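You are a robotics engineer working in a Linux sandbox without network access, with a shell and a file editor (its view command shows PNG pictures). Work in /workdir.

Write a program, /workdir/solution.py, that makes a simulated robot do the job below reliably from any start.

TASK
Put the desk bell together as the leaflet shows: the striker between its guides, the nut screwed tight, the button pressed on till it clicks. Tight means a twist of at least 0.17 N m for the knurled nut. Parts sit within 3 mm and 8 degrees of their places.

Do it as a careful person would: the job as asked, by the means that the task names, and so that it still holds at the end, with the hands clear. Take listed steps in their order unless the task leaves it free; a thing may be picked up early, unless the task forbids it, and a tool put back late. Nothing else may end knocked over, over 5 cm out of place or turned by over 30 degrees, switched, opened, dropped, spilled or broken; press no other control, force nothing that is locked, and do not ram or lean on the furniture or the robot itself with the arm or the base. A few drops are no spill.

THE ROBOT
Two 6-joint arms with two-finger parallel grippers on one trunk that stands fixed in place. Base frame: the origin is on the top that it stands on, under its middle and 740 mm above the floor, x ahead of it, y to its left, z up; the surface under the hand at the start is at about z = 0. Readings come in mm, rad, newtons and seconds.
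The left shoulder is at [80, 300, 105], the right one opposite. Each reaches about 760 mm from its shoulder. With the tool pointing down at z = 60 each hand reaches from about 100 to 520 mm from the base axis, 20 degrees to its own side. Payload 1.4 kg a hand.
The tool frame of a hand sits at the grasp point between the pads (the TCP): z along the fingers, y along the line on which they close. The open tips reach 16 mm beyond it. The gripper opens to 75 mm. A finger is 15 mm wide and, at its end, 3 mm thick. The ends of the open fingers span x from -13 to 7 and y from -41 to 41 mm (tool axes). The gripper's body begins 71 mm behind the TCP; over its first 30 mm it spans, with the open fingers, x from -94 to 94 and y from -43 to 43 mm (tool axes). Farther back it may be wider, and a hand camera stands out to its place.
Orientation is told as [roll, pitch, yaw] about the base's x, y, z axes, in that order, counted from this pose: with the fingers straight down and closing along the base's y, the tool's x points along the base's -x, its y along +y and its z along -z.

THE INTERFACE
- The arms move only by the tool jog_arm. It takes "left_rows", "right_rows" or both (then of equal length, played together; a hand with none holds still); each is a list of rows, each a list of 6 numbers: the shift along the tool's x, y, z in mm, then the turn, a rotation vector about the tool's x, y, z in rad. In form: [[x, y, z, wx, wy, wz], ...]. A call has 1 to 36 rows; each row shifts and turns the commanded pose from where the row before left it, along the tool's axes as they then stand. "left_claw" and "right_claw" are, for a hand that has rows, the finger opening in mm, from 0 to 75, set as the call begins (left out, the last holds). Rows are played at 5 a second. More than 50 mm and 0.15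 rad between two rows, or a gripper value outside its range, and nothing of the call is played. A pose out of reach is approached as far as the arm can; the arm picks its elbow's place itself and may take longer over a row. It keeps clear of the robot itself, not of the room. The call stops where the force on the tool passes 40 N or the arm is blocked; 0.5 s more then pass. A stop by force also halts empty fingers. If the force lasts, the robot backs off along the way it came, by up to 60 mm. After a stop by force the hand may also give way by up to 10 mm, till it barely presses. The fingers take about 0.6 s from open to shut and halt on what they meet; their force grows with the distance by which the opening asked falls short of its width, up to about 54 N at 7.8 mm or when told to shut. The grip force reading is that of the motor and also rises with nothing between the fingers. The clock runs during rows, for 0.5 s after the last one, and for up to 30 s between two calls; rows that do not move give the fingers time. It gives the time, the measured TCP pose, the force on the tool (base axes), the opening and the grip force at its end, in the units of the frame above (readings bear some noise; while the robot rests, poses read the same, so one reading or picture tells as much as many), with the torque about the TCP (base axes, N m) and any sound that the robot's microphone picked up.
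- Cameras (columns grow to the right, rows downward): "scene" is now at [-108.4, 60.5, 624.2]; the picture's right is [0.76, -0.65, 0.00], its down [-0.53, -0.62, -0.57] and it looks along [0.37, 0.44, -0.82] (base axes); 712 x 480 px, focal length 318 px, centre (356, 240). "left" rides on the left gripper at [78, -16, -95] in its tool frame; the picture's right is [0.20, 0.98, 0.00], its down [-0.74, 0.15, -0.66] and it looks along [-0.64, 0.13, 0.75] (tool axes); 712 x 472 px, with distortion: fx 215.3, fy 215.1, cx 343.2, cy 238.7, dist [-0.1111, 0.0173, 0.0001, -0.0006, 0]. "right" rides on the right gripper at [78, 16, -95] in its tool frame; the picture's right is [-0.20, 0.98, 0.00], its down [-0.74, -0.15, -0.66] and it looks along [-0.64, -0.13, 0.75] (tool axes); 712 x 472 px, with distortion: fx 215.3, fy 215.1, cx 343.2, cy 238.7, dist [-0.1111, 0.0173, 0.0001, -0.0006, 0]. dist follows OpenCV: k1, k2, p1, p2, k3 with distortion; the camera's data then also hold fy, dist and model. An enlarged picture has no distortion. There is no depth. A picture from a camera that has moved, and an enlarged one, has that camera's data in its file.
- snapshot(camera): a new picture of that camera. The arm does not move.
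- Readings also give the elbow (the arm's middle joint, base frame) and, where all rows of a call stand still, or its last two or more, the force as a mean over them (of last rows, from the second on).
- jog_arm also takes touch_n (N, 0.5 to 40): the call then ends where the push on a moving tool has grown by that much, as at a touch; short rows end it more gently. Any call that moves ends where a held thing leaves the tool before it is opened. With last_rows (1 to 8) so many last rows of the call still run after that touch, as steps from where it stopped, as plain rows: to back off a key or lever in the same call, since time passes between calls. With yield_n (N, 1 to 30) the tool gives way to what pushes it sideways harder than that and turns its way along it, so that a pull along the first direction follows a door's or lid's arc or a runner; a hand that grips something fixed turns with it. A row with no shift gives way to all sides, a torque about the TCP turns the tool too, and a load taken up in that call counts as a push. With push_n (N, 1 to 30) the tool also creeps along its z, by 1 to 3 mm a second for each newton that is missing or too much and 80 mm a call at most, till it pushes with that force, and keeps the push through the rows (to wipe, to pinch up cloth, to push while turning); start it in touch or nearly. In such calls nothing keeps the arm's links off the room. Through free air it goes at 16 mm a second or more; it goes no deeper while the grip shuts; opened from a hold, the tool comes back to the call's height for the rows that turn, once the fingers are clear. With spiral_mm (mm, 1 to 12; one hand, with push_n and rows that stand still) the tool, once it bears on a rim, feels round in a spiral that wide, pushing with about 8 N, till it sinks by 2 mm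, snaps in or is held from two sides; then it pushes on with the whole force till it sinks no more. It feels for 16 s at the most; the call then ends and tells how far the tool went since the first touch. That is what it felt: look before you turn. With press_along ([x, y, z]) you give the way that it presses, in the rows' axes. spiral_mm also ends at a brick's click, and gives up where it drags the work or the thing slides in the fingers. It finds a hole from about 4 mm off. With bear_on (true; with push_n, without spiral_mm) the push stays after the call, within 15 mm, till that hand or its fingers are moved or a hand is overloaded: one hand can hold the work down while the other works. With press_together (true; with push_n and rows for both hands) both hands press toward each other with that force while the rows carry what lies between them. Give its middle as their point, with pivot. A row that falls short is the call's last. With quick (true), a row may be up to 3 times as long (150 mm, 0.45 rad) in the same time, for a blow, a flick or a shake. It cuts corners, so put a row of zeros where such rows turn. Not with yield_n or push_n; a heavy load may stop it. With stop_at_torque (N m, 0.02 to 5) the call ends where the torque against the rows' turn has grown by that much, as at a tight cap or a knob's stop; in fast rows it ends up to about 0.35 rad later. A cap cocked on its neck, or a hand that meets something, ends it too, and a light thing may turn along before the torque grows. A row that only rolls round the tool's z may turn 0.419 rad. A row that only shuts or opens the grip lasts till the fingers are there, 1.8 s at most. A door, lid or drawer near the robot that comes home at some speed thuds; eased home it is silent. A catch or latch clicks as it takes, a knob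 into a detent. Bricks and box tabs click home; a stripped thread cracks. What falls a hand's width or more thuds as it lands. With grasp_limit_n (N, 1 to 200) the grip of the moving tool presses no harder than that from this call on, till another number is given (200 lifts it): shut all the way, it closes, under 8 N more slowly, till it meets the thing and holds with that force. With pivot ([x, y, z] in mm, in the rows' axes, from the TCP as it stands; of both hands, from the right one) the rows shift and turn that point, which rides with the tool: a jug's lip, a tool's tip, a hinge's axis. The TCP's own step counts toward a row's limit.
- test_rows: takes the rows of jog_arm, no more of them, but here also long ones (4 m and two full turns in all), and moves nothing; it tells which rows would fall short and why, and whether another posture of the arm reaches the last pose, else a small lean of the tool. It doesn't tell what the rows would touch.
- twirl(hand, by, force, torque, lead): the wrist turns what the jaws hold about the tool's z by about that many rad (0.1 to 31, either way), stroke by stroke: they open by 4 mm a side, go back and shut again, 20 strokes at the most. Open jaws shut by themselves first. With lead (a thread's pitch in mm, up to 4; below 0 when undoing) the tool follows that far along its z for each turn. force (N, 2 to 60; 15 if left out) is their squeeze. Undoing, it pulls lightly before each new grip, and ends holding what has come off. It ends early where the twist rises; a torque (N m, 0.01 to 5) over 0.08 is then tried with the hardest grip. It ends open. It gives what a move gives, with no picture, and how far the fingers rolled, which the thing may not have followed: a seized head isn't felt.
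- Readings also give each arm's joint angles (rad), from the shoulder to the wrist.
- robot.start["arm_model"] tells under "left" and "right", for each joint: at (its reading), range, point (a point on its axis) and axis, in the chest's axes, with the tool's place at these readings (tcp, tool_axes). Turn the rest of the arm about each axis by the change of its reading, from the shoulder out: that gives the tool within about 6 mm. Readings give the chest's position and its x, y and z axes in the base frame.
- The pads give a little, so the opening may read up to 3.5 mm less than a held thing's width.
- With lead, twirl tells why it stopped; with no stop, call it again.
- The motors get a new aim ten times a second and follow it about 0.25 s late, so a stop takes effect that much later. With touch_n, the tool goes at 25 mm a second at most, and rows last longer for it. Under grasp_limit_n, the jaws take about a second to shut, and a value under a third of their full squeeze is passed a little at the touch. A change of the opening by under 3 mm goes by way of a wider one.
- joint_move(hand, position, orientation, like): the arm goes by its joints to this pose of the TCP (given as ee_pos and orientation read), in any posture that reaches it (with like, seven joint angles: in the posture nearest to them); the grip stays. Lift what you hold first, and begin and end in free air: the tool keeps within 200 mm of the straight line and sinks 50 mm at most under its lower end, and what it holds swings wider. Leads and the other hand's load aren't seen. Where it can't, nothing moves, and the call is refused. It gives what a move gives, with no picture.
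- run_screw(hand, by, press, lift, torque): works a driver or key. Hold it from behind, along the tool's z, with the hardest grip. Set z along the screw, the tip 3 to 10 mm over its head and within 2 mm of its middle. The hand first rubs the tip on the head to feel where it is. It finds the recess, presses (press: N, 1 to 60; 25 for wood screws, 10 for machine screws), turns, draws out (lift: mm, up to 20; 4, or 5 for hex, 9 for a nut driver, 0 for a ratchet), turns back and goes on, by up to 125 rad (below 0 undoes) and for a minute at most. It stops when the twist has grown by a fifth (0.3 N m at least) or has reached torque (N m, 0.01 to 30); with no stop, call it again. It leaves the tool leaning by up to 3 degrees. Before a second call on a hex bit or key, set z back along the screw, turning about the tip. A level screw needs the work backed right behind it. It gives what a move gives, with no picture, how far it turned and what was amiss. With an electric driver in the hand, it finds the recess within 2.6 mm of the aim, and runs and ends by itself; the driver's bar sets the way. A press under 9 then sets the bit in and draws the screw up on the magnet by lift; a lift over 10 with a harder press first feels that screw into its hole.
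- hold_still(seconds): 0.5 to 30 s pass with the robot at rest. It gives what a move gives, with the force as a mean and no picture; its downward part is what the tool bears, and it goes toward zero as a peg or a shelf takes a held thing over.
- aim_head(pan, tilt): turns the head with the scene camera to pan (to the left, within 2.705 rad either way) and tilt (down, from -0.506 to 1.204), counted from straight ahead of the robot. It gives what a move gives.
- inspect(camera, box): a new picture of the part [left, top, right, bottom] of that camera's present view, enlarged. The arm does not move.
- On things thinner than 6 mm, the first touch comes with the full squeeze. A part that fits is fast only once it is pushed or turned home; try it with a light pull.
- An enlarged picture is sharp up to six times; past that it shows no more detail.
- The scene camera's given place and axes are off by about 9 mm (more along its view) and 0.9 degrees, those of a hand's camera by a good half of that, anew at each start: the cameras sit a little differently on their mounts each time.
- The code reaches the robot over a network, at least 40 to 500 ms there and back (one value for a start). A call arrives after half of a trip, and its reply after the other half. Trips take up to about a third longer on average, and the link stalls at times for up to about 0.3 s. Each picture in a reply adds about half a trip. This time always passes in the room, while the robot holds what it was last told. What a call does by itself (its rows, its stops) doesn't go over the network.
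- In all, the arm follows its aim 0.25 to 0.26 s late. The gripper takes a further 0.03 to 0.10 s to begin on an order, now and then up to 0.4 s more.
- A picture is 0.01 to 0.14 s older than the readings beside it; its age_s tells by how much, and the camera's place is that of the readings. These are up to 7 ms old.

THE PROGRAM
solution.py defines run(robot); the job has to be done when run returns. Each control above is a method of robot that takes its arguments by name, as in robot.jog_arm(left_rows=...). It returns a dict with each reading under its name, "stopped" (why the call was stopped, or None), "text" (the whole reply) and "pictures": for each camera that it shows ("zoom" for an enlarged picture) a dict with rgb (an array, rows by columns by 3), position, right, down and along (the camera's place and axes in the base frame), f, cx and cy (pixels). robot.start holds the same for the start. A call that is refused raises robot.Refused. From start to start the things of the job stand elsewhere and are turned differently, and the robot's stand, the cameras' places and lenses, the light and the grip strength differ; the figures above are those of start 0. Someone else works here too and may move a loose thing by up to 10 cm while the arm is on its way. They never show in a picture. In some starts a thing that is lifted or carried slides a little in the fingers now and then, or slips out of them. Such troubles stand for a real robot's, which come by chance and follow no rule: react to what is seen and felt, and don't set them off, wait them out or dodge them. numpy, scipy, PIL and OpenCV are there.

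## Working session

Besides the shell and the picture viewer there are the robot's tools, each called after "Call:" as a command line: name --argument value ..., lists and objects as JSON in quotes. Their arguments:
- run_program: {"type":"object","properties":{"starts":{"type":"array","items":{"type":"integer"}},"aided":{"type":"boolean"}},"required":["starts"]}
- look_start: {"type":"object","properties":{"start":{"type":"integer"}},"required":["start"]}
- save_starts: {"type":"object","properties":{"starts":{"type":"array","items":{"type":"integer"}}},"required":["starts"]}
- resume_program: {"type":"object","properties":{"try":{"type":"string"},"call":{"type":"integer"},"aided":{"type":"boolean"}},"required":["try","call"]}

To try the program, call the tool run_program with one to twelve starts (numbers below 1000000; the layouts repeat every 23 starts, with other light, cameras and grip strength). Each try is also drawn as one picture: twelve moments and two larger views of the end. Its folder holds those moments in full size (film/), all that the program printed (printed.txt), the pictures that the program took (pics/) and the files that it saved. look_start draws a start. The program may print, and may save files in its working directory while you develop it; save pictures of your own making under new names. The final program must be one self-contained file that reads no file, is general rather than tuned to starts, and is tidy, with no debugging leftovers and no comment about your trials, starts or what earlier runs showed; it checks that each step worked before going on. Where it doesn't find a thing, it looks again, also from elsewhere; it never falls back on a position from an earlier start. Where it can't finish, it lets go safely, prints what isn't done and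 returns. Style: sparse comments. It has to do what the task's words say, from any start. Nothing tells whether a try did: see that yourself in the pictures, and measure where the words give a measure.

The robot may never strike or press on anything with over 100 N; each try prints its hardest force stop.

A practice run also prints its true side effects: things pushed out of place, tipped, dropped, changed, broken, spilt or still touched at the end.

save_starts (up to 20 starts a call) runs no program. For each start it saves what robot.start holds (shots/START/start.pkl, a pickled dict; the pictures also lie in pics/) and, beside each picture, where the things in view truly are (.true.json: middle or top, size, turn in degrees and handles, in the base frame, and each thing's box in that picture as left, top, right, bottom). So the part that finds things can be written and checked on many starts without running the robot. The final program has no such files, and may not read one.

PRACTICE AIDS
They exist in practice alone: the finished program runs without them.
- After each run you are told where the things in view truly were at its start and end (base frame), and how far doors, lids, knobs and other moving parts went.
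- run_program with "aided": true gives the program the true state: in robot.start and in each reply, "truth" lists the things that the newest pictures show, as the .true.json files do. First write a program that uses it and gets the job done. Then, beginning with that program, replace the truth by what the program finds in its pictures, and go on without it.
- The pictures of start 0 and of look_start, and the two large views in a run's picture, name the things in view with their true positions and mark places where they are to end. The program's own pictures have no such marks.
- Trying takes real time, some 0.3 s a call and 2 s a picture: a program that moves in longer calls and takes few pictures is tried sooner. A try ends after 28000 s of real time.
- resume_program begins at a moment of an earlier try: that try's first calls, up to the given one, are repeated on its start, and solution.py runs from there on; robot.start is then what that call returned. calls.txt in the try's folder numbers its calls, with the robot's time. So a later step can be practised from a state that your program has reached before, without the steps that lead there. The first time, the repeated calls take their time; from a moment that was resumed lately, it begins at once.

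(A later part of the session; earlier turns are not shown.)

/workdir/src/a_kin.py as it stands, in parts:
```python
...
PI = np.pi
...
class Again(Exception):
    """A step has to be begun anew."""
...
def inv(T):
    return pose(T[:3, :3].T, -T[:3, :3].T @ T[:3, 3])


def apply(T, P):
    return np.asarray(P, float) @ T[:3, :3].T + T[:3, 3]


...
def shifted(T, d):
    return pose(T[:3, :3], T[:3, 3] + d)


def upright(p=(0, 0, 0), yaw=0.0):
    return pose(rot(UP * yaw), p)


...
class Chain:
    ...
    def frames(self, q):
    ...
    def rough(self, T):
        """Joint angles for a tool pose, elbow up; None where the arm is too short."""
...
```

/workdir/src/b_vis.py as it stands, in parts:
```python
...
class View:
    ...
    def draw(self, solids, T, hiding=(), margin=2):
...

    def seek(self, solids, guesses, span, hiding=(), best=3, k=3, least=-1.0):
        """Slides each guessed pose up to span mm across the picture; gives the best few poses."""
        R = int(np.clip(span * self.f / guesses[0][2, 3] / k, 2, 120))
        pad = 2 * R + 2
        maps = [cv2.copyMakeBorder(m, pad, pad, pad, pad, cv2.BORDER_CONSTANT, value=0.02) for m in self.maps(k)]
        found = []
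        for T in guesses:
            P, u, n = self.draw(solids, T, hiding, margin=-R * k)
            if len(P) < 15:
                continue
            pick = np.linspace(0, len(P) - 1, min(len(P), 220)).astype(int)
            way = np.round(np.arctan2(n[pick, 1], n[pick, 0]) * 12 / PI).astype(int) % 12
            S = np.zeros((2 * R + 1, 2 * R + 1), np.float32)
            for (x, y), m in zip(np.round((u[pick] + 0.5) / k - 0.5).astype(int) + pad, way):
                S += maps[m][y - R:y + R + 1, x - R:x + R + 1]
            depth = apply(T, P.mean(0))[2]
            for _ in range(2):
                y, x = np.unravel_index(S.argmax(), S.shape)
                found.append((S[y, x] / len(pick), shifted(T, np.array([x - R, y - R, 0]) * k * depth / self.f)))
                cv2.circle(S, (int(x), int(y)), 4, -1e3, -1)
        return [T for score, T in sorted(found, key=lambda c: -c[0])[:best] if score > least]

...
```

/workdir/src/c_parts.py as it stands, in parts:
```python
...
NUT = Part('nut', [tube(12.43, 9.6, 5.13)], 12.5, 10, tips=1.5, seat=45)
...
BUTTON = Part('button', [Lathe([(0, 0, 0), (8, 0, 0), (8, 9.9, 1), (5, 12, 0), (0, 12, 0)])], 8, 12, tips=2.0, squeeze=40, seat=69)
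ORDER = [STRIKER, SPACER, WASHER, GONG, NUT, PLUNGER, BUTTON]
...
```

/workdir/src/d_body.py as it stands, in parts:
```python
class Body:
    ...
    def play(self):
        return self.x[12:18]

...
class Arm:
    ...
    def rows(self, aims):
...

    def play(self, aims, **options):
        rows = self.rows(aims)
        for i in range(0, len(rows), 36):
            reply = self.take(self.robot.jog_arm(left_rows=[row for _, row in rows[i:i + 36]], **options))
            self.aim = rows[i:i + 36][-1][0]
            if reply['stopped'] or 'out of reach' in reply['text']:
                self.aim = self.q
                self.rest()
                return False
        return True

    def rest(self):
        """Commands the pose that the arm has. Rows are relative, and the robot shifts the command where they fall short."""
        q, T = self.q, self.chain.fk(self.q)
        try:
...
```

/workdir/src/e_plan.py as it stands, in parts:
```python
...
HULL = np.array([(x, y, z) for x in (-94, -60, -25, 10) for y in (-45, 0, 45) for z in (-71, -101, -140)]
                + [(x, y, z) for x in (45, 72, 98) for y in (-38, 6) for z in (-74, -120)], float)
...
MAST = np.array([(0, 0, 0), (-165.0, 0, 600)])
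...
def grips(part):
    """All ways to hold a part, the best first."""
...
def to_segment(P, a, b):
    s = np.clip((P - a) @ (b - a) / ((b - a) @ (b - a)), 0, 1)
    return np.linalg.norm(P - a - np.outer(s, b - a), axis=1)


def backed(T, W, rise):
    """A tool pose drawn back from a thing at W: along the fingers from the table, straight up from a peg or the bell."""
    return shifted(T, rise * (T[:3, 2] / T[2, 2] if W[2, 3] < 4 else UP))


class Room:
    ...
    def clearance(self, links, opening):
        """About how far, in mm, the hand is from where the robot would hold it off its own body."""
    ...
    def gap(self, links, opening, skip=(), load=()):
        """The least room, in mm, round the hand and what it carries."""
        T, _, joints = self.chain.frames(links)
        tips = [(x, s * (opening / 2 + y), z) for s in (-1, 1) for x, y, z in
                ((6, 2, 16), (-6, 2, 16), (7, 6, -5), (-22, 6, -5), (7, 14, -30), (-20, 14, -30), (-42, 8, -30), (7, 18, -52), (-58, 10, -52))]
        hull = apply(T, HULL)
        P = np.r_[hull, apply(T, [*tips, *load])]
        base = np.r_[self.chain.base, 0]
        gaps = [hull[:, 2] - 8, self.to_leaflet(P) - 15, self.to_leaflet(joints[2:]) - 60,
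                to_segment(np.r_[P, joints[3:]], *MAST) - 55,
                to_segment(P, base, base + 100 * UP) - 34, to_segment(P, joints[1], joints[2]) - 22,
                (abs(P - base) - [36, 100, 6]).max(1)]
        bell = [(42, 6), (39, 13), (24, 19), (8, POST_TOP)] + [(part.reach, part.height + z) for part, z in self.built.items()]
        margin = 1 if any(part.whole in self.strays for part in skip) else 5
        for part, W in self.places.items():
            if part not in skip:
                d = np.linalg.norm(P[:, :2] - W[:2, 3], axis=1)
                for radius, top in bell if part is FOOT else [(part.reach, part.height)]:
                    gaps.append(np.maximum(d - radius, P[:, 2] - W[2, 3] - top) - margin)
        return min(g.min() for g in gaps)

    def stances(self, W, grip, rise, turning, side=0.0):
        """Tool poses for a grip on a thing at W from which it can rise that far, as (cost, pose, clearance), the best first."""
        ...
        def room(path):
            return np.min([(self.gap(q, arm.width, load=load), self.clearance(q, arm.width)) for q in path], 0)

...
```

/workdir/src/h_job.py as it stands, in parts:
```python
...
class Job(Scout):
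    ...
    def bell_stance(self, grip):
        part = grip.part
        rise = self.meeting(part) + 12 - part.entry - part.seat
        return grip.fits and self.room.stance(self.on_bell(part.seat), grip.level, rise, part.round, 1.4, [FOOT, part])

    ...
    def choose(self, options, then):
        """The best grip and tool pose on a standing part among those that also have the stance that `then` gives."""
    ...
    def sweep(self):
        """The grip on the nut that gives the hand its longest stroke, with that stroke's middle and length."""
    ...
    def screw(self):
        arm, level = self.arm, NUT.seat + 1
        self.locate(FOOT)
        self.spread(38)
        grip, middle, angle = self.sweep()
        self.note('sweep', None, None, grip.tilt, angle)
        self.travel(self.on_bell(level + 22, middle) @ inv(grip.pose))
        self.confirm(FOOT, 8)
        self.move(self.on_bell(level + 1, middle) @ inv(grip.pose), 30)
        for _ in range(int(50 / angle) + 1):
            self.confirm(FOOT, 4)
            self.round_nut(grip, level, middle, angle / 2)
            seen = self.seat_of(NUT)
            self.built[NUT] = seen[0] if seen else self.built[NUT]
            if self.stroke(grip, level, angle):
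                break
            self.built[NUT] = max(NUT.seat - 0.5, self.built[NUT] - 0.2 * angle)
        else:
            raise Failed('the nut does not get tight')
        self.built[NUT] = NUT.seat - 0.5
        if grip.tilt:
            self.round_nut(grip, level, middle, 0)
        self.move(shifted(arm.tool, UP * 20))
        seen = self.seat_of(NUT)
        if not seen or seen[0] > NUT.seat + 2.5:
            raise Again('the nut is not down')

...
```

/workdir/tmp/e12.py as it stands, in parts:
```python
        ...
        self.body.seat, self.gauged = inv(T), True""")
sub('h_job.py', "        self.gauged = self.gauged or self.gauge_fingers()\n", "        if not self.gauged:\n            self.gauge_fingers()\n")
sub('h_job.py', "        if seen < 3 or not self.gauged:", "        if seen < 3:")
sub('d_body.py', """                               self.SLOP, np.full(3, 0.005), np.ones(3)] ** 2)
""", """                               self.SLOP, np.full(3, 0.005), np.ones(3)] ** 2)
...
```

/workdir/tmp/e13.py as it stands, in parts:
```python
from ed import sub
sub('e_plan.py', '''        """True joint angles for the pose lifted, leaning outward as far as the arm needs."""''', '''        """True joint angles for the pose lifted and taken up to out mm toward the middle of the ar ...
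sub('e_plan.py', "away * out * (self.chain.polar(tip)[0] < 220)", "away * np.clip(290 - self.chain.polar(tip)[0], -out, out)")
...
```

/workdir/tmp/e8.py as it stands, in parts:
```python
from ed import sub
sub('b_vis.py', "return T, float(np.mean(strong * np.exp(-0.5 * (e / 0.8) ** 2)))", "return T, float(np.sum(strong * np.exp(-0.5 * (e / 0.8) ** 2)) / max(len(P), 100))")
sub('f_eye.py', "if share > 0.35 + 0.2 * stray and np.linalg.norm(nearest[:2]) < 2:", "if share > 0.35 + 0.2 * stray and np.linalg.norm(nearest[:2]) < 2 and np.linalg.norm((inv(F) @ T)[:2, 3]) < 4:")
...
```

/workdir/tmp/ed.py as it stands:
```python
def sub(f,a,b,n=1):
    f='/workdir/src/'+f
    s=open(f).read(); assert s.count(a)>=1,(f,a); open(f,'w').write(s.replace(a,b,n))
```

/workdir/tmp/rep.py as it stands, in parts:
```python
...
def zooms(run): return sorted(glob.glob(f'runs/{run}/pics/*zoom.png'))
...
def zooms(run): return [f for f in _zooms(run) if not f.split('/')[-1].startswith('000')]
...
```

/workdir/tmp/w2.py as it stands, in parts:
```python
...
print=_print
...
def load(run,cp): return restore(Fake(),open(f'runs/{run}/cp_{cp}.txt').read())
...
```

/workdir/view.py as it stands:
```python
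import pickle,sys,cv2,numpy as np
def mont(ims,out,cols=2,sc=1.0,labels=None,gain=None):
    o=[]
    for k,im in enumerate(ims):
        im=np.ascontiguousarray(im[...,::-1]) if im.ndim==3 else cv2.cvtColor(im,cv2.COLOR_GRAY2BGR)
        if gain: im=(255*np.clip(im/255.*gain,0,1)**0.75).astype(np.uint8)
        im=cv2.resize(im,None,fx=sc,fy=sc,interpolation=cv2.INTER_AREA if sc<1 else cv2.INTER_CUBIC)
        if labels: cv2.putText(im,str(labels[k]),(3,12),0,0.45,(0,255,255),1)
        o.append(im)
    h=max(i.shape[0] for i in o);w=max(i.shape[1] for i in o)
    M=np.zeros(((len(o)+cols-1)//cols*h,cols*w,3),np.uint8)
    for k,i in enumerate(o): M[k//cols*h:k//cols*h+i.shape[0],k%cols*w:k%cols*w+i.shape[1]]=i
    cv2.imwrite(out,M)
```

View /workdir/tmp/ov.png

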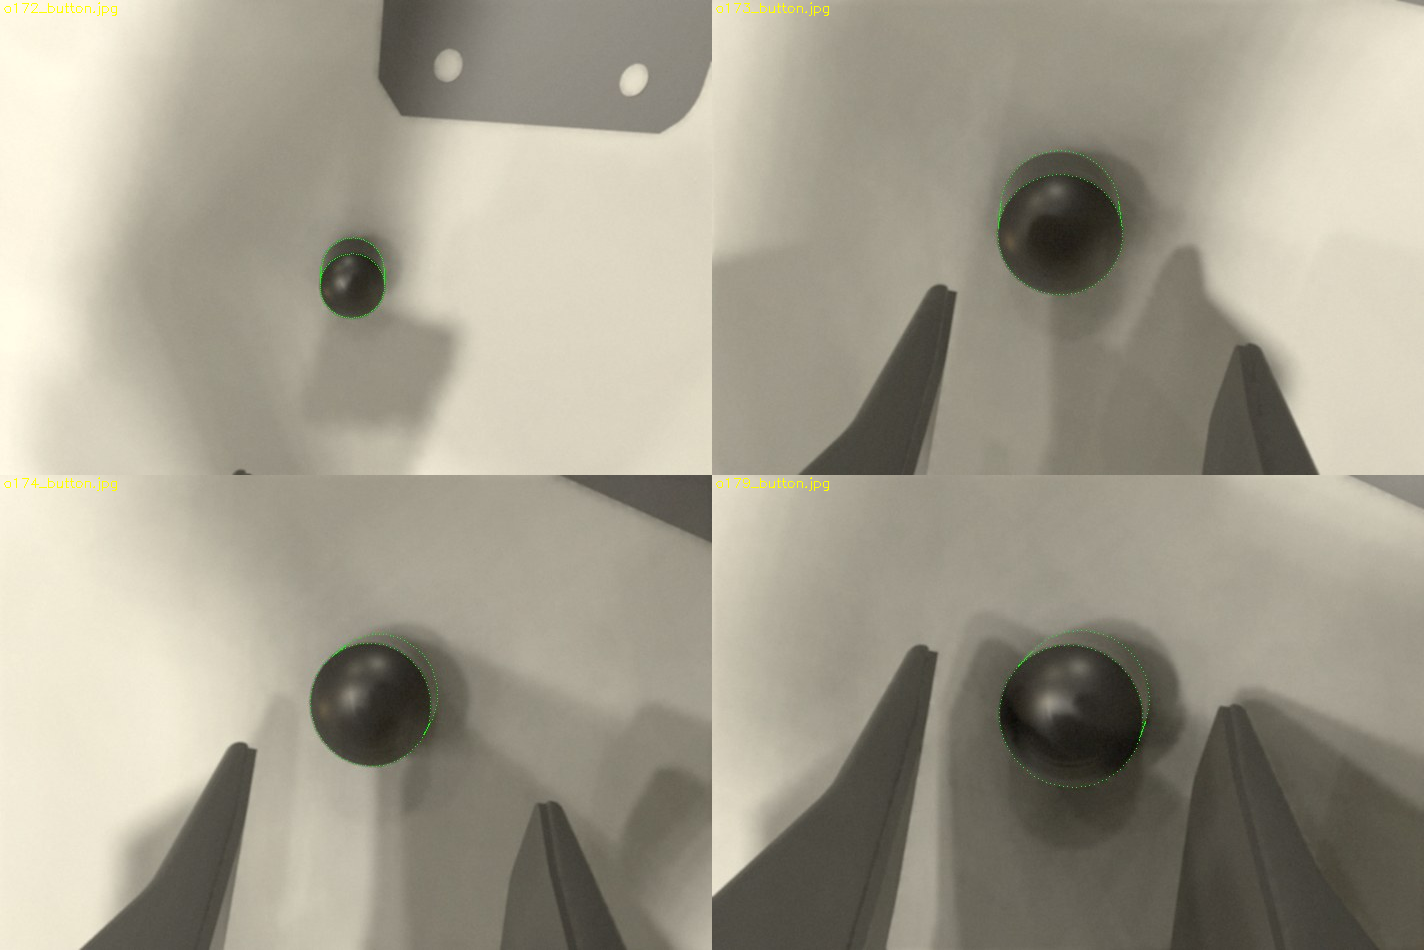

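```bash
cd /workdir && grep -n "" runs/061_start401/calls.txt | sed -n 505,525p | cut -c1-160; cat > tmp/w3.py <<'EOF'
from w2 import *
import pickle
job=load('061_start401','beforebutton'); L=pickle.load(open('runs/061_start401/fits.pkl','rb'))
print(job.body.x[:6], (inv(job.body.seat))[:3,3], job.body.seat[:3,3])
for e in L:
    if e['id'] in (173,174,179):
        links=job.body.links(e['q'],e['aim']); T,ax,pts=job.chain.frames(links)
        print(e['id'],e['q'],e['aim'],links,'\n',pts,T[:3,3],'cam',e['camera'][:3,3],job.room.clearance(links,e['width']),job.room.gap(links,e['width'],[BUTTON]))
EOF
./py tmp/w3.py
```

```text
505:505 641.7 s joint_move
506:506 641.8 s inspect
507:507 643.5 s jog_arm
508:508 650.5 s jog_arm
509:509 651.3 s joint_move
510:510 651.4 s inspect
511:511 651.6 s test_rows
512:512 651.7 s test_rows
513:513 651.8 s test_rows
514:514 651.8 s test_rows
515:515 651.9 s test_rows
516:516 652.0 s test_rows
517:517 652.1 s test_rows
518:518 652.2 s test_rows
519:519 652.2 s test_rows
520:520 652.3 s test_rows
521:521 652.4 s test_rows
522:522 652.5 s test_rows
523:523 652.6 s test_rows
524:524 652.6 s test_rows
525:525 652.7 s test_rows
[ 0.    0.   -0.01 -0.07  0.02  0.01] [ -0.23  -7.31 132.01] [  78.95  -15.54 -104.91]
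173 [ 1.65 -0.14  2.29  1.2   1.54  0.07] [ 1.66 -0.14  2.29  1.2   1.54  0.08] [ 1.65 -0.14  2.28  1.13  1.56  0.09] 
 [[ 60.   300.    64.2 ]
 [ 58.36 280.07 105.1 ]
 [ 61.29 315.97 366.68]
 [ 41.86  78.55 283.67]
 [ 39.46  49.47 205.03]
 [ 42.76  93.24 175.36]] [ 42.8  154.35  51.41] cam [ 26.17 218.13 165.61] 4.035530337851895 3.156325842173594
174 [ 1.42  0.02  2.22  1.28  1.36 -0.03] [ 1.42  0.02  2.22  1.28  1.36 -0.03] [ 1.42  0.02  2.21  1.21  1.38 -0.02] 
 [[ 60.   300.    64.2 ]
 [ 63.02 280.23 105.1 ]
 [ 63.97 273.92 369.07]
 [ 98.73  46.77 264.99]
 [101.09  31.21 182.6 ]
 [ 87.33  77.69 161.2 ]] [ 51.78 153.31  51.14] cam [ 50.18 197.38 175.17] 3.4069340909685693 16.87712525561166
179 [1.45 0.09 2.3  1.16 1.34 0.  ] [1.45 0.12 2.3  1.15 1.34 0.  ] [1.44 0.09 2.29 1.08 1.36 0.01] 
 [[ 60.   300.    64.2 ]
 [ 62.51 280.16 105.1 ]
 [ 65.51 256.43 368.06]
 [ 92.34  45.04 233.03]
 [ 94.13  30.79 150.39]
 [ 80.8   77.81 129.93]] [ 43.04 155.38  21.97] cam [ 42.99 197.45 147.  ] 5.754709585134748 5.107148307280596
```

```bash
cd /workdir && cat > tmp/m1.py <<'EOF'
import cv2, numpy as np
from view import mont
fs=['runs/061_start401/film/10_651s.png','runs/061_start401/film/00_0s.png','runs/061_start401/film/01_31s.png','runs/061_start401/film/11_746s.png']
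mont([cv2.imread(f)[...,::-1] for f in fs],'tmp/ov.png',2,1.2,[f.split('/')[-1] for f in fs])
EOF
./py tmp/m1.py; ls runs/061_start401/pics | head
```

```text
000_left.json
000_left.png
000_right.json
000_right.png
000_scene.json
000_scene.png
002_scene.json
002_scene.png
011_scene.json
011_scene.png
```

View /workdir/tmp/ov.png

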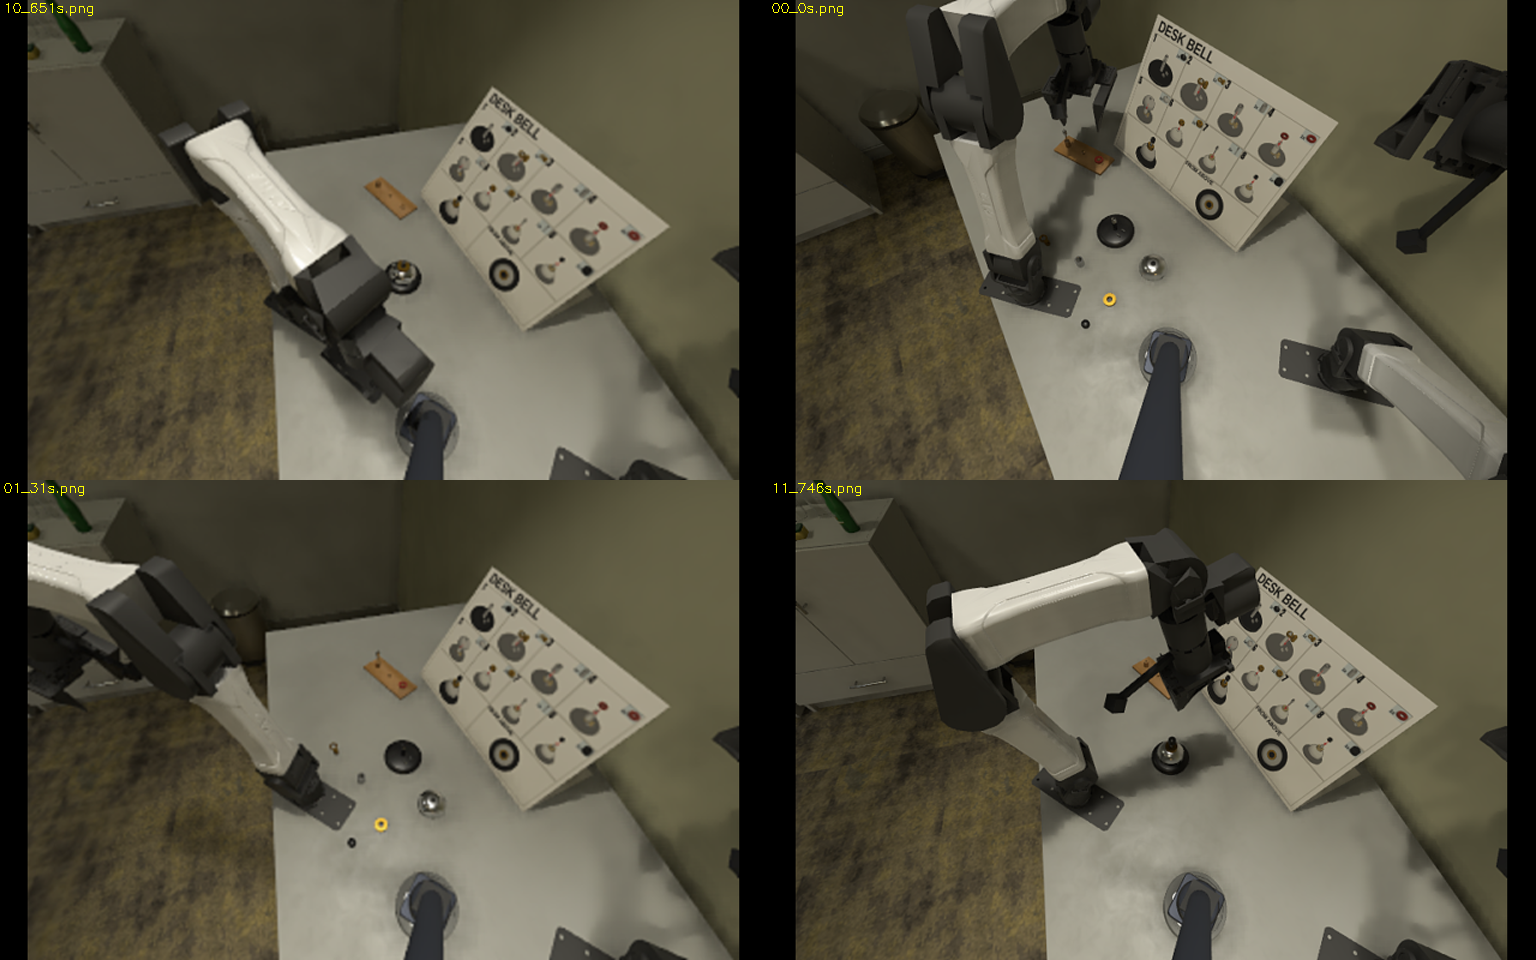

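```bash
cd /workdir && cat > tmp/w4.py <<'EOF'
from w2 import *
import pickle, glob
job=load('061_start401','beforebutton'); ch=job.chain; rows=[]
for f in glob.glob('runs/0[56]*/fits.pkl'):
    try: L=pickle.load(open(f,'rb'))
    except Exception: continue
    for e in L:
        if 'q' not in e: continue
        T,ax,pts=ch.frames(e['q']); cam=apply(T,[[87,-17,-104]])
        rows.append((np.hypot(*pts[4,:2]), to_segment(pts[3:5],*MAST).min(), to_segment(cam,pts[1],pts[2])[0], e['q'][2], to_segment(apply(T,HULL),*MAST).min(), f[5:17], e['id']))
for k in range(5):
    print('key',k); seen=set()
    for r in sorted(rows,key=lambda r:r[k]*(-1 if k==3 else 1)):
        if (r[5],round(r[k],1 if k==3 else -1)) in seen: continue
        seen.add((r[5],round(r[k],1 if k==3 else -1))); print(np.array(r[:5]),r[5:])
        if len(seen)>6: break
print([r for r in rows if r[5:]==('061_start401',173)])
EOF
./py tmp/w4.py
```

```text
key 0
[ 69.79 108.15  62.01   2.29  68.3 ] ('061_start401', 173)
[ 71.32 119.83 201.65   2.24  60.09] ('050_start244', 25)
[ 78.76 128.63 202.35   2.21  66.93] ('050_start244', 17)
[ 80.16 113.53  59.34   2.28  60.4 ] ('052_start240', 159)
[ 81.81 136.07 192.96   2.16  72.89] ('054_start267', 10)
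[ 85.28 127.32 191.09   2.36  67.44] ('050_start244', 79)
[ 85.49 143.06 206.74   2.15  78.8 ] ('054_start267', 170)
key 1
[143.36  97.99  67.2    2.16  80.31] ('050_start238', 168)
[ 69.79 108.15  62.01   2.29  68.3 ] ('061_start401', 173)
[146.29 109.34  55.69   2.3   94.31] ('050_start238', 165)
[ 80.16 113.53  59.34   2.28  60.4 ] ('052_start240', 159)
[ 81.05 115.13  58.42   2.29  61.5 ] ('052_start240', 157)
[ 80.02 118.06 189.94   2.4   59.84] ('050_start244', 29)
[ 83.39 125.47  64.6    2.21  63.53] ('052_start240', 153)
key 2
[147.21 110.65  54.59   2.31  95.96] ('050_start238', 163)
[146.3  109.34  55.4    2.3   94.45] ('050_start238', 167)
[ 82.41 116.7   57.19   2.3   62.97] ('052_start240', 155)
[100.27 140.44  61.14   2.21  95.9 ] ('061_start401', 172)
[102.46 136.15  62.79   2.33  71.27] ('053_start240', 4)
[159.69 218.27  62.85   2.21 148.89] ('050_start234', 162)
[503.41 514.43  63.38   2.47 313.56] ('050_start231', 168)
key 3
[379.04 374.82 210.2    2.81 282.  ] ('056_start251', 46)
[354.87 365.26 215.94   2.77 244.81] ('052_start239', 30)
[356.09 367.17 221.13   2.75 245.3 ] ('061_start400', 33)
[350.89 363.01 219.01   2.74 244.27] ('052_start239', 28)
[353.97 365.96 221.22   2.73 246.34] ('061_start400', 28)
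[385.68 383.2  207.41   2.73 288.71] ('056_start251', 48)
[355.24 372.91 232.27   2.63 252.22] ('052_start239', 32)
key 4
[ 80.02 118.06 189.94   2.4   59.84] ('050_start244', 29)
[ 80.16 113.53  59.34   2.28  60.4 ] ('052_start240', 159)
[ 79.29 128.54 201.87   2.23  65.34] ('050_start244', 23)
[ 85.67 127.57 191.33   2.37  67.84] ('054_start267', 89)
[100.9  134.54  65.92   2.3   68.  ] ('061_start401', 179)
[ 86.24 132.93 151.16   2.28  69.87] ('054_start245', 170)
[102.31 136.16  63.14   2.33  70.89] ('053_start240', 5)
[(np.float64(69.79345302051107), np.float64(108.14573113354436), np.float64(62.01024944449681), np.float64(2.295), np.float64(68.29927366744164), '061_start401', 173)]
```

```bash
cd /workdir && cat > tmp/w5.py <<'EOF'
from w2 import *
import glob
from multiprocessing import Pool
def one(d):
    job=load(d,'beforestriker'); arm=job.arm; out=[]
    for part in ORDER:
        if part not in job.places: job.built[part]=part.seat; out.append(part.name[:3]+' ?'); continue
        arm.width=min(75,2*part.radius+16)
        plan=job.choose(grips(part),job.onward)
        if plan:
            grip,T=plan; st=job.bell_stance(grip)
            r=[np.hypot(*job.chain.frames(job.chain.rough(X))[2][4,:2]) for X in (T,st[1])]
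            out.append('%s %.1f%s'%(part.name[:3],grip.tilt,' r%d'%min(r) if min(r)<110 else ''))
        else: out.append(part.name[:3]+' FERRY')
        job.places.pop(part); job.built[part]=part.seat
        if part is NUT:
            try:
                g,m,a=job.sweep(); out.append('sweep %.1f %.1f'%(g.tilt,a))
            except Failed: out.append('NO SWEEP')
    return d,out
if __name__=='__main__':
    ds={}
    for f in sorted(glob.glob('runs/05[0234]*/cp_beforestriker.txt')+glob.glob('runs/061*/cp_beforestriker.txt')):
        d=f.split('/')[1]
        if d!='061_start402': ds[int(d.split('start')[1])%23]=d
    with Pool(2) as p:
        for d,o in p.map(one,[ds[k] for k in sorted(ds)]): print(int(d.split('start')[1])%23,d,*o)
EOF
time OMP_NUM_THREADS=1 ./py tmp/w5.py > tmp/w5a.txt; cat tmp/w5a.txt
cat > tmp/e14.py <<'EOF'
from ed import sub
sub('e_plan.py', "to_segment(np.r_[P, joints[3:]], *MAST) - 55,", "to_segment(np.r_[P, joints[3:]], *MAST) - 55, np.linalg.norm(joints[3:, :2], axis=1) - 78,")
EOF
./py tmp/e14.py; OMP_NUM_THREADS=1 ./py tmp/w5.py > tmp/w5b.txt; diff tmp/w5a.txt tmp/w5b.txt
```

```text
0 052_start230 str -0.1 spa 0.0 was 0.2 gon 0.0 nut 0.0 sweep 0.0 4.0 plu 0.6 but -0.1
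1 050_start231 str 0.0 spa 0.1 was 0.1 gon 0.0 nut 0.0 sweep 0.0 4.0 plu 0.5 but -0.6
2 052_start232 str 0.0 spa 0.0 was 0.1 gon 0.0 nut 0.0 sweep 0.0 4.0 plu 0.5 but -0.4
3 054_start233 str 0.0 spa 0.0 was 0.1 gon 0.0 nut 0.0 sweep 0.0 4.0 plu 0.5 but 0.0
4 050_start234 str 0.0 spa 0.0 was 0.2 gon 0.0 nut 0.0 sweep 0.0 4.0 plu 0.6 but -0.4
5 050_start235 str 0.0 spa 0.1 was 0.4 gon 0.0 nut 0.0 sweep 0.0 4.0 plu 0.6 but -0.4
6 054_start236 str 0.0 spa 0.0 was 0.1 gon 0.0 nut 0.0 sweep 0.0 4.0 plu 0.5 but 0.0
7 054_start237 str 0.0 spa 0.2 was 0.0 gon 0.0 nut 0.0 sweep 0.0 4.0 plu 0.2 but 0.0
8 054_start261 str 0.0 spa 0.0 was 0.0 gon -0.3 nut 0.0 sweep 0.0 4.0 plu 0.0 but -0.7 r107
9 061_start400 str -0.6 spa 0.0 was 0.0 gon 0.0 nut -0.1 sweep 0.0 4.0 plu 0.1 but 0.0
10 061_start401 str 0.0 spa -0.1 was 0.0 gon 0.0 nut 0.0 sweep 0.0 4.0 plu 0.1 but FERRY
11 054_start241 str 0.0 spa 0.0 was 0.2 gon 0.0 nut 0.0 sweep 0.0 4.0 plu 0.6 but 0.0
12 061_start403 str 0.0 spa 0.4 was 0.0 gon 0.0 nut 0.0 sweep 0.0 4.0 plu 0.1 but 0.0
13 061_start404 str 0.0 spa 0.0 was 0.0 gon 0.0 nut 0.0 sweep 0.0 4.0 plu 0.4 but 0.0
14 061_start405 str 0.0 r95 spa 0.0 was 0.0 gon 0.0 nut 0.0 sweep 0.0 2.8 plu 0.0 r95 but -0.4 r108
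15 061_start406 str 0.0 spa 0.0 was 0.0 gon 0.0 nut 0.0 sweep 0.0 4.0 plu 0.1 but -0.1
16 061_start407 str 0.0 spa 0.0 was 0.1 gon 0.0 nut 0.0 sweep 0.0 4.0 plu 0.4 but -0.4
17 061_start408 str FERRY spa 0.0 was 0.0 gon 0.0 nut 0.0 sweep 0.0 4.0 plu 0.4 but 0.0
18 061_start409 str -0.1 spa 0.0 was 0.0 gon 0.0 nut -0.3 sweep 0.0 4.0 plu 0.1 but 0.0
19 061_start410 str 0.1 spa -0.1 was 0.4 gon 0.0 nut 0.0 sweep 0.1 4.0 plu 0.7 but -0.3
20 061_start411 str 0.0 spa 0.4 was 0.0 gon 0.0 nut 0.0 sweep 0.0 4.0 plu 0.1 but 0.0
21 054_start251 str 0.0 spa 0.0 was 0.1 gon 0.0 nut 0.0 sweep 0.0 4.2 plu 0.5 but 0.0
22 052_start275 str 0.2 spa -0.3 was 0.2 gon -0.1 nut -0.1 sweep 0.4 2.4 plu 0.4 but -0.3
15c15
< 14 061_start405 str 0.0 r95 spa 0.0 was 0.0 gon 0.0 nut 0.0 sweep 0.0 2.8 plu 0.0 r95 but -0.4 r108
---
> 14 061_start405 str 0.0 r95 spa 0.0 was 0.0 gon 0.0 nut 0.0 sweep 0.0 2.8 plu 0.0 but -0.4 r108
real	0m8.462s
user	0m16.082s
sys	0m0.088s
```

```bash
cd /workdir && cat > tmp/w6.py <<'EOF'
from w2 import *
job=load('061_start401','beforebutton'); print(job.places[BUTTON][:3,3], job.body.x[:6]); job.arm.width=32
for x in (10,20,30,40):
  for y in (158,164,170):
    job.places[BUTTON]=upright([x,y,0])
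    plan=job.choose(grips(BUTTON),job.onward)
    if plan:
        g,T=plan; q=job.chain.rough(T); qh=job.chain.rough(backed(T,job.places[BUTTON],28))
        print(x,y,g.tilt,g.level is not g,q,'r',np.hypot(*job.chain.frames(q)[2][4,:2]).round(),np.hypot(*job.chain.frames(qh)[2][4,:2]).round(),'clear',job.room.clearance(q,32).round(1),job.room.clearance(qh,32).round(1))
    else: print(x,y,'none', sum(bool(job.room.stances(job.places[BUTTON],g,28,True)) for g in grips(BUTTON)))
EOF
./py tmp/w6.py; grep -h -A12 "checkpoint beforebutton" runs/05*_start240/log.txt | cut -c1-150
```

```text
[ 40.22 166.79  -0.  ] [ 0.    0.   -0.01 -0.07  0.02  0.01]
10 158 -0.15 False [ 2.17 -0.11  2.41  0.97  1.65 -0.58] r 125.0 127.0 clear 16.1 14.6
10 164 -0.15 False [ 2.18 -0.13  2.43  0.97  1.65 -0.56] r 130.0 132.0 clear 12.8 10.9
10 170 -0.42 False [ 2.21  0.15  2.27  1.11  1.71 -0.32] r 130.0 135.0 clear 11.4 16.7
20 158 -0.3 False [ 2.19  0.01  2.36  1.03  1.73 -0.54] r 127.0 131.0 clear 9.5 12.4
20 164 -0.3 False [ 2.13  0.03  2.34  1.05  1.69 -0.41] r 112.0 114.0 clear 8.6 12.4
20 170 -0.3 False [ 2.15  0.01  2.36  1.05  1.69 -0.39] r 117.0 119.0 clear 5.1 8.6
30 158 -0.3 False [ 2.15 -0.01  2.38  1.03  1.74 -0.58] r 119.0 123.0 clear 4.0 5.8
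30 164 -0.15 False [ 2.04 -0.15  2.44  0.98  1.64 -0.51] r 101.0 101.0 clear 2.8 0.0
30 170 -0.3 False [ 2.11 -0.01  2.38  1.05  1.7  -0.43] r 109.0 110.0 clear -1.5 1.1
40 158 -0.3 False [1.43 0.03 2.34 1.05 1.44 0.43] r 106.0 109.0 clear 0.9 2.1
40 164 -0.3 False [1.5  0.04 2.33 1.06 1.48 0.31] r 88.0 88.0 clear -2.6 -0.7
40 170 -0.3 True [ 1.52  0.05  2.33  1.08  1.4  -0.11] r 83.0 86.0 clear -1.7 0.0grep: runs/05*_start240/log.txt: No such file or directory
```

```bash
cd /workdir && cat > tmp/e15.py <<'EOF'
from ed import sub
sub('b_vis.py', '''    def seek(self, solids, guesses, span, hiding=(), best=3, k=3, least=-1.0):
        """Slides each guessed pose up to span mm across the picture; gives the best few poses."""
        R = int(np.clip(span * self.f / guesses[0][2, 3] / k, 2, 120))
        pad = 2 * R + 2
        maps = [cv2.copyMakeBorder(m, pad, pad, pad, pad, cv2.BORDER_CONSTANT, value=0.02) for m in self.maps(k)]
        found = []
        for T in guesses:
            P, u, n = self.draw(solids, T, hiding, margin=-R * k)
            if len(P) < 15:
                continue
            pick = np.linspace(0, len(P) - 1, min(len(P), 220)).astype(int)
            way = np.round(np.arctan2(n[pick, 1], n[pick, 0]) * 12 / PI).astype(int) % 12
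            S = np.zeros((2 * R + 1, 2 * R + 1), np.float32)
            for (x, y), m in zip(np.round((u[pick] + 0.5) / k - 0.5).astype(int) + pad, way):
                S += maps[m][y - R:y + R + 1, x - R:x + R + 1]
            depth = apply(T, P.mean(0))[2]
            for _ in range(2):
                y, x = np.unravel_index(S.argmax(), S.shape)
                found.append((S[y, x] / len(pick), shifted(T, np.array([x - R, y - R, 0]) * k * depth / self.f)))
''', '''    def seek(self, solids, guesses, span, hiding=(), best=3, k=3, least=-1.0, bare=()):
        """Slides each guessed pose up to span mm across the picture; gives the best few poses. Edges along bare count against one."""
        def slide(u, n):
            pick = np.linspace(0, len(u) - 1, min(len(u), 220)).astype(int)
            way = np.round(np.arctan2(n[pick, 1], n[pick, 0]) * 12 / PI).astype(int) % 12
            cells = np.round((u[pick] + 0.5) / k - 0.5).astype(int) + pad
            return sum(maps[m][y - R:y + R + 1, x - R:x + R + 1] for (x, y), m in zip(cells, way)) / max(len(pick), 1)

        R = int(np.clip(span * self.f / guesses[0][2, 3] / k, 2, 120))
        pad = 2 * R + 2
        maps = [cv2.copyMakeBorder(m, pad, pad, pad, pad, cv2.BORDER_CONSTANT, value=0.02) for m in self.maps(k)]
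        found = []
        for T in guesses:
            P, u, n = self.draw(solids, T, hiding, margin=-R * k)
            if len(P) < 15:
                continue
            S = slide(u, n) - sum(np.maximum(slide(*self.draw([line], T, margin=-R * k)[1:]), 0) for line in bare)
            depth = apply(T, P.mean(0))[2]
            for _ in range(2):
                y, x = np.unravel_index(S.argmax(), S.shape)
                found.append((S[y, x], shifted(T, np.array([x - R, y - R, 0]) * k * depth / self.f)))
''')
sub('b_vis.py', "        return [T for score, T in sorted(found, key=lambda c: -c[0])[:best] if score > least]", "        self.last = sorted(found, key=lambda c: -c[0])[:best]\n        return [T for score, T in sorted(found, key=lambda c: -c[0])[:best] if score > least]")
sub('d_body.py', """            if reply['stopped'] or 'out of reach' in reply['text']:
                self.aim = self.q
                self.rest()
                return False
""", """            if reply['stopped'] or 'out of reach' in reply['text']:
                self.aim = self.q
                self.rest()
                return False
            if 'leant on' in reply['text'] and not retreat:
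                self.play([q for q, _ in rows[i:i + 36][::-1]] + [start], True)
                self.rest()
                raise Again('the arm touched something')
""")
sub('d_body.py', """    def play(self, aims, **options):
        rows = self.rows(aims)
        for i in range(0, len(rows), 36):
""", """    def play(self, aims, retreat=False, **options):
        rows = self.rows(aims)
        for i in range(0, len(rows), 36):
            start = self.aim
""")
sub('h_job.py', "seen[0] > NUT.seat + 2.5", "seen[0] > NUT.seat + 0.3")
EOF
./py tmp/e15.py
cat > tmp/p1.py <<'EOF'
from rep import *
import pickle
run='061_start410'; L=pickle.load(open(f'runs/{run}/fits.pkl','rb')); Z=zooms(run)
cams={}
for e in L:
    if e['n'] is not None and e['id']>142:
        m=json.load(open(Z[e['n']][:-4]+'.json')); cams[tuple(m['position'])]=e['camera'] if m['position'][2]<500 else None
n0=[e['n'] for e in L if e['id']==142][0]
print(len(Z),n0)
last=None
for i in range(n0+1,len(Z)):
    m=json.load(open(Z[i][:-4]+'.json')); k=tuple(m['position'])
    if k!=last: print(i,k,k in cams)
    last=k
EOF
./py tmp/p1.py
```

```text
395 135
136 (199.0, 233.3, 233.0) False
143 (239.0, 159.9, 231.5) False
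146 (238.9, 159.9, 231.5) False
151 (256.6, 293.8, 228.5) False
152 (256.6, 293.7, 228.5) False
153 (256.6, 293.7, 228.4) False
158 (216.0, 227.3, 248.9) False
160 (216.0, 227.3, 249.0) False
164 (216.1, 227.3, 249.0) False
167 (167.3, 244.9, 186.7) False
168 (167.3, 244.8, 186.7) False
169 (167.4, 244.8, 186.7) True
172 (167.4, 244.8, 186.8) True
174 (422.8, 92.0, 197.3) True
175 (446.3, 240.8, 193.0) False
176 (433.2, 123.0, 220.5) True
177 (377.8, 175.1, 215.3) False
180 (377.8, 175.1, 215.4) False
181 (377.8, 175.0, 215.4) True
184 (421.5, 102.3, 223.3) True
187 (421.5, 102.4, 223.3) False
188 (421.4, 102.4, 223.2) False
190 (437.1, 235.3, 219.8) True
197 (379.9, 174.5, 215.9) False
199 (380.0, 174.5, 216.0) False
201 (380.1, 174.5, 216.1) True
202 (380.2, 174.5, 216.1) False
203 (380.0, 174.3, 216.3) False
204 (361.0, 180.6, 184.5) False
205 (360.9, 180.7, 184.5) True
207 (360.8, 180.7, 184.5) True
209 (360.7, 180.7, 184.5) False
210 (360.7, 180.7, 184.6) False
211 (-91.6, 41.8, 624.9) True
231 (180.4, 703.5, 156.5) False
232 (258.9, 756.0, 185.3) True
233 (110.5, 769.5, 171.5) True
236 (241.9, 749.4, 216.7) False
237 (241.9, 749.4, 216.6) False
241 (109.4, 756.9, 199.9) True
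245 (216.8, 537.1, 202.0) False
246 (306.2, 565.6, 197.8) False
247 (166.5, 617.4, 195.0) True
249 (198.2, 526.3, 160.0) True
251 (217.8, 530.4, 232.6) False
252 (217.8, 530.4, 232.7) False
256 (217.8, 530.5, 232.7) True
258 (217.8, 530.5, 232.8) False
259 (249.7, 614.8, 185.6) False
260 (338.6, 646.7, 191.5) False
261 (194.3, 691.8, 186.6) True
263 (144.1, 657.2, 91.6) True
265 (241.0, 618.9, 205.3) True
268 (241.0, 618.9, 205.4) True
270 (297.3, 585.4, 188.6) True
271 (385.5, 607.4, 192.9) True
272 (249.5, 670.8, 186.3) True
273 (249.5, 670.7, 186.3) True
275 (235.8, 576.4, 147.7) True
276 (235.7, 576.4, 147.7) True
277 (272.2, 585.5, 206.5) False
281 (272.3, 585.5, 206.5) False
284 (354.4, 611.9, 223.1) False
291 (236.4, 668.1, 215.6) True
297 (427.1, 580.7, 133.5) False
298 (516.8, 570.7, 178.5) False
299 (410.8, 675.3, 161.9) False
300 (433.4, 584.2, 152.4) False
302 (507.4, 576.4, 199.8) False
303 (507.4, 576.4, 199.7) False
304 (507.3, 576.4, 199.6) True
305 (507.3, 576.4, 199.5) True
306 (507.3, 576.4, 199.4) False
307 (507.2, 576.4, 199.4) True
308 (294.0, 587.8, 185.3) True
309 (388.1, 606.2, 192.8) True
310 (253.9, 672.7, 185.7) True
313 (303.1, 600.0, 195.0) False
315 (303.1, 600.0, 194.9) False
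316 (303.0, 600.0, 194.9) False
317 (386.9, 620.1, 218.4) False
318 (386.9, 620.2, 218.5) False
319 (386.9, 620.2, 218.6) False
321 (386.9, 620.3, 218.8) False
323 (265.3, 677.8, 211.7) True
328 (265.4, 677.7, 211.6) True
329 (459.8, 588.7, 112.7) False
330 (541.4, 573.4, 162.6) False
331 (439.3, 681.4, 145.6) False
332 (466.1, 594.6, 130.7) False
333 (536.3, 580.5, 189.4) True
338 (297.5, 595.9, 175.7) True
339 (393.5, 617.3, 194.2) True
340 (261.3, 685.6, 186.6) True
342 (286.8, 597.2, 121.9) True
343 (288.5, 604.6, 108.8) True
344 (288.3, 604.2, 98.2) True
345 (288.4, 604.1, 98.1) True
347 (288.3, 604.2, 99.2) True
348 (290.3, 604.7, 98.0) True
349 (278.3, 592.4, 87.7) True
351 (307.6, 601.0, 186.2) False
355 (394.1, 626.6, 221.3) False
357 (394.1, 626.7, 221.3) False
359 (394.1, 626.7, 221.4) False
360 (394.0, 626.7, 221.4) False
361 (274.0, 685.7, 209.6) True
365 (274.0, 685.7, 209.5) True
366 (481.2, 596.4, 122.8) False
367 (554.7, 576.9, 171.8) False
368 (451.6, 682.9, 140.2) False
369 (550.7, 581.2, 184.8) False
370 (550.6, 581.2, 184.8) True
374 (316.3, 614.5, 166.5) True
375 (409.2, 631.4, 188.6) True
376 (281.7, 705.8, 179.5) True
379 (334.9, 632.8, 174.4) False
381 (334.9, 632.7, 174.4) False
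382 (412.9, 648.5, 207.0) False
385 (412.9, 648.5, 206.9) False
386 (412.9, 648.4, 206.9) False
387 (412.9, 648.4, 206.8) False
388 (294.8, 707.6, 196.5) False
391 (294.8, 707.6, 196.6) True
392 (601.3, 619.2, 153.9) False
393 (493.3, 723.8, 109.4) False
394 (532.3, 647.5, 78.0) False
```

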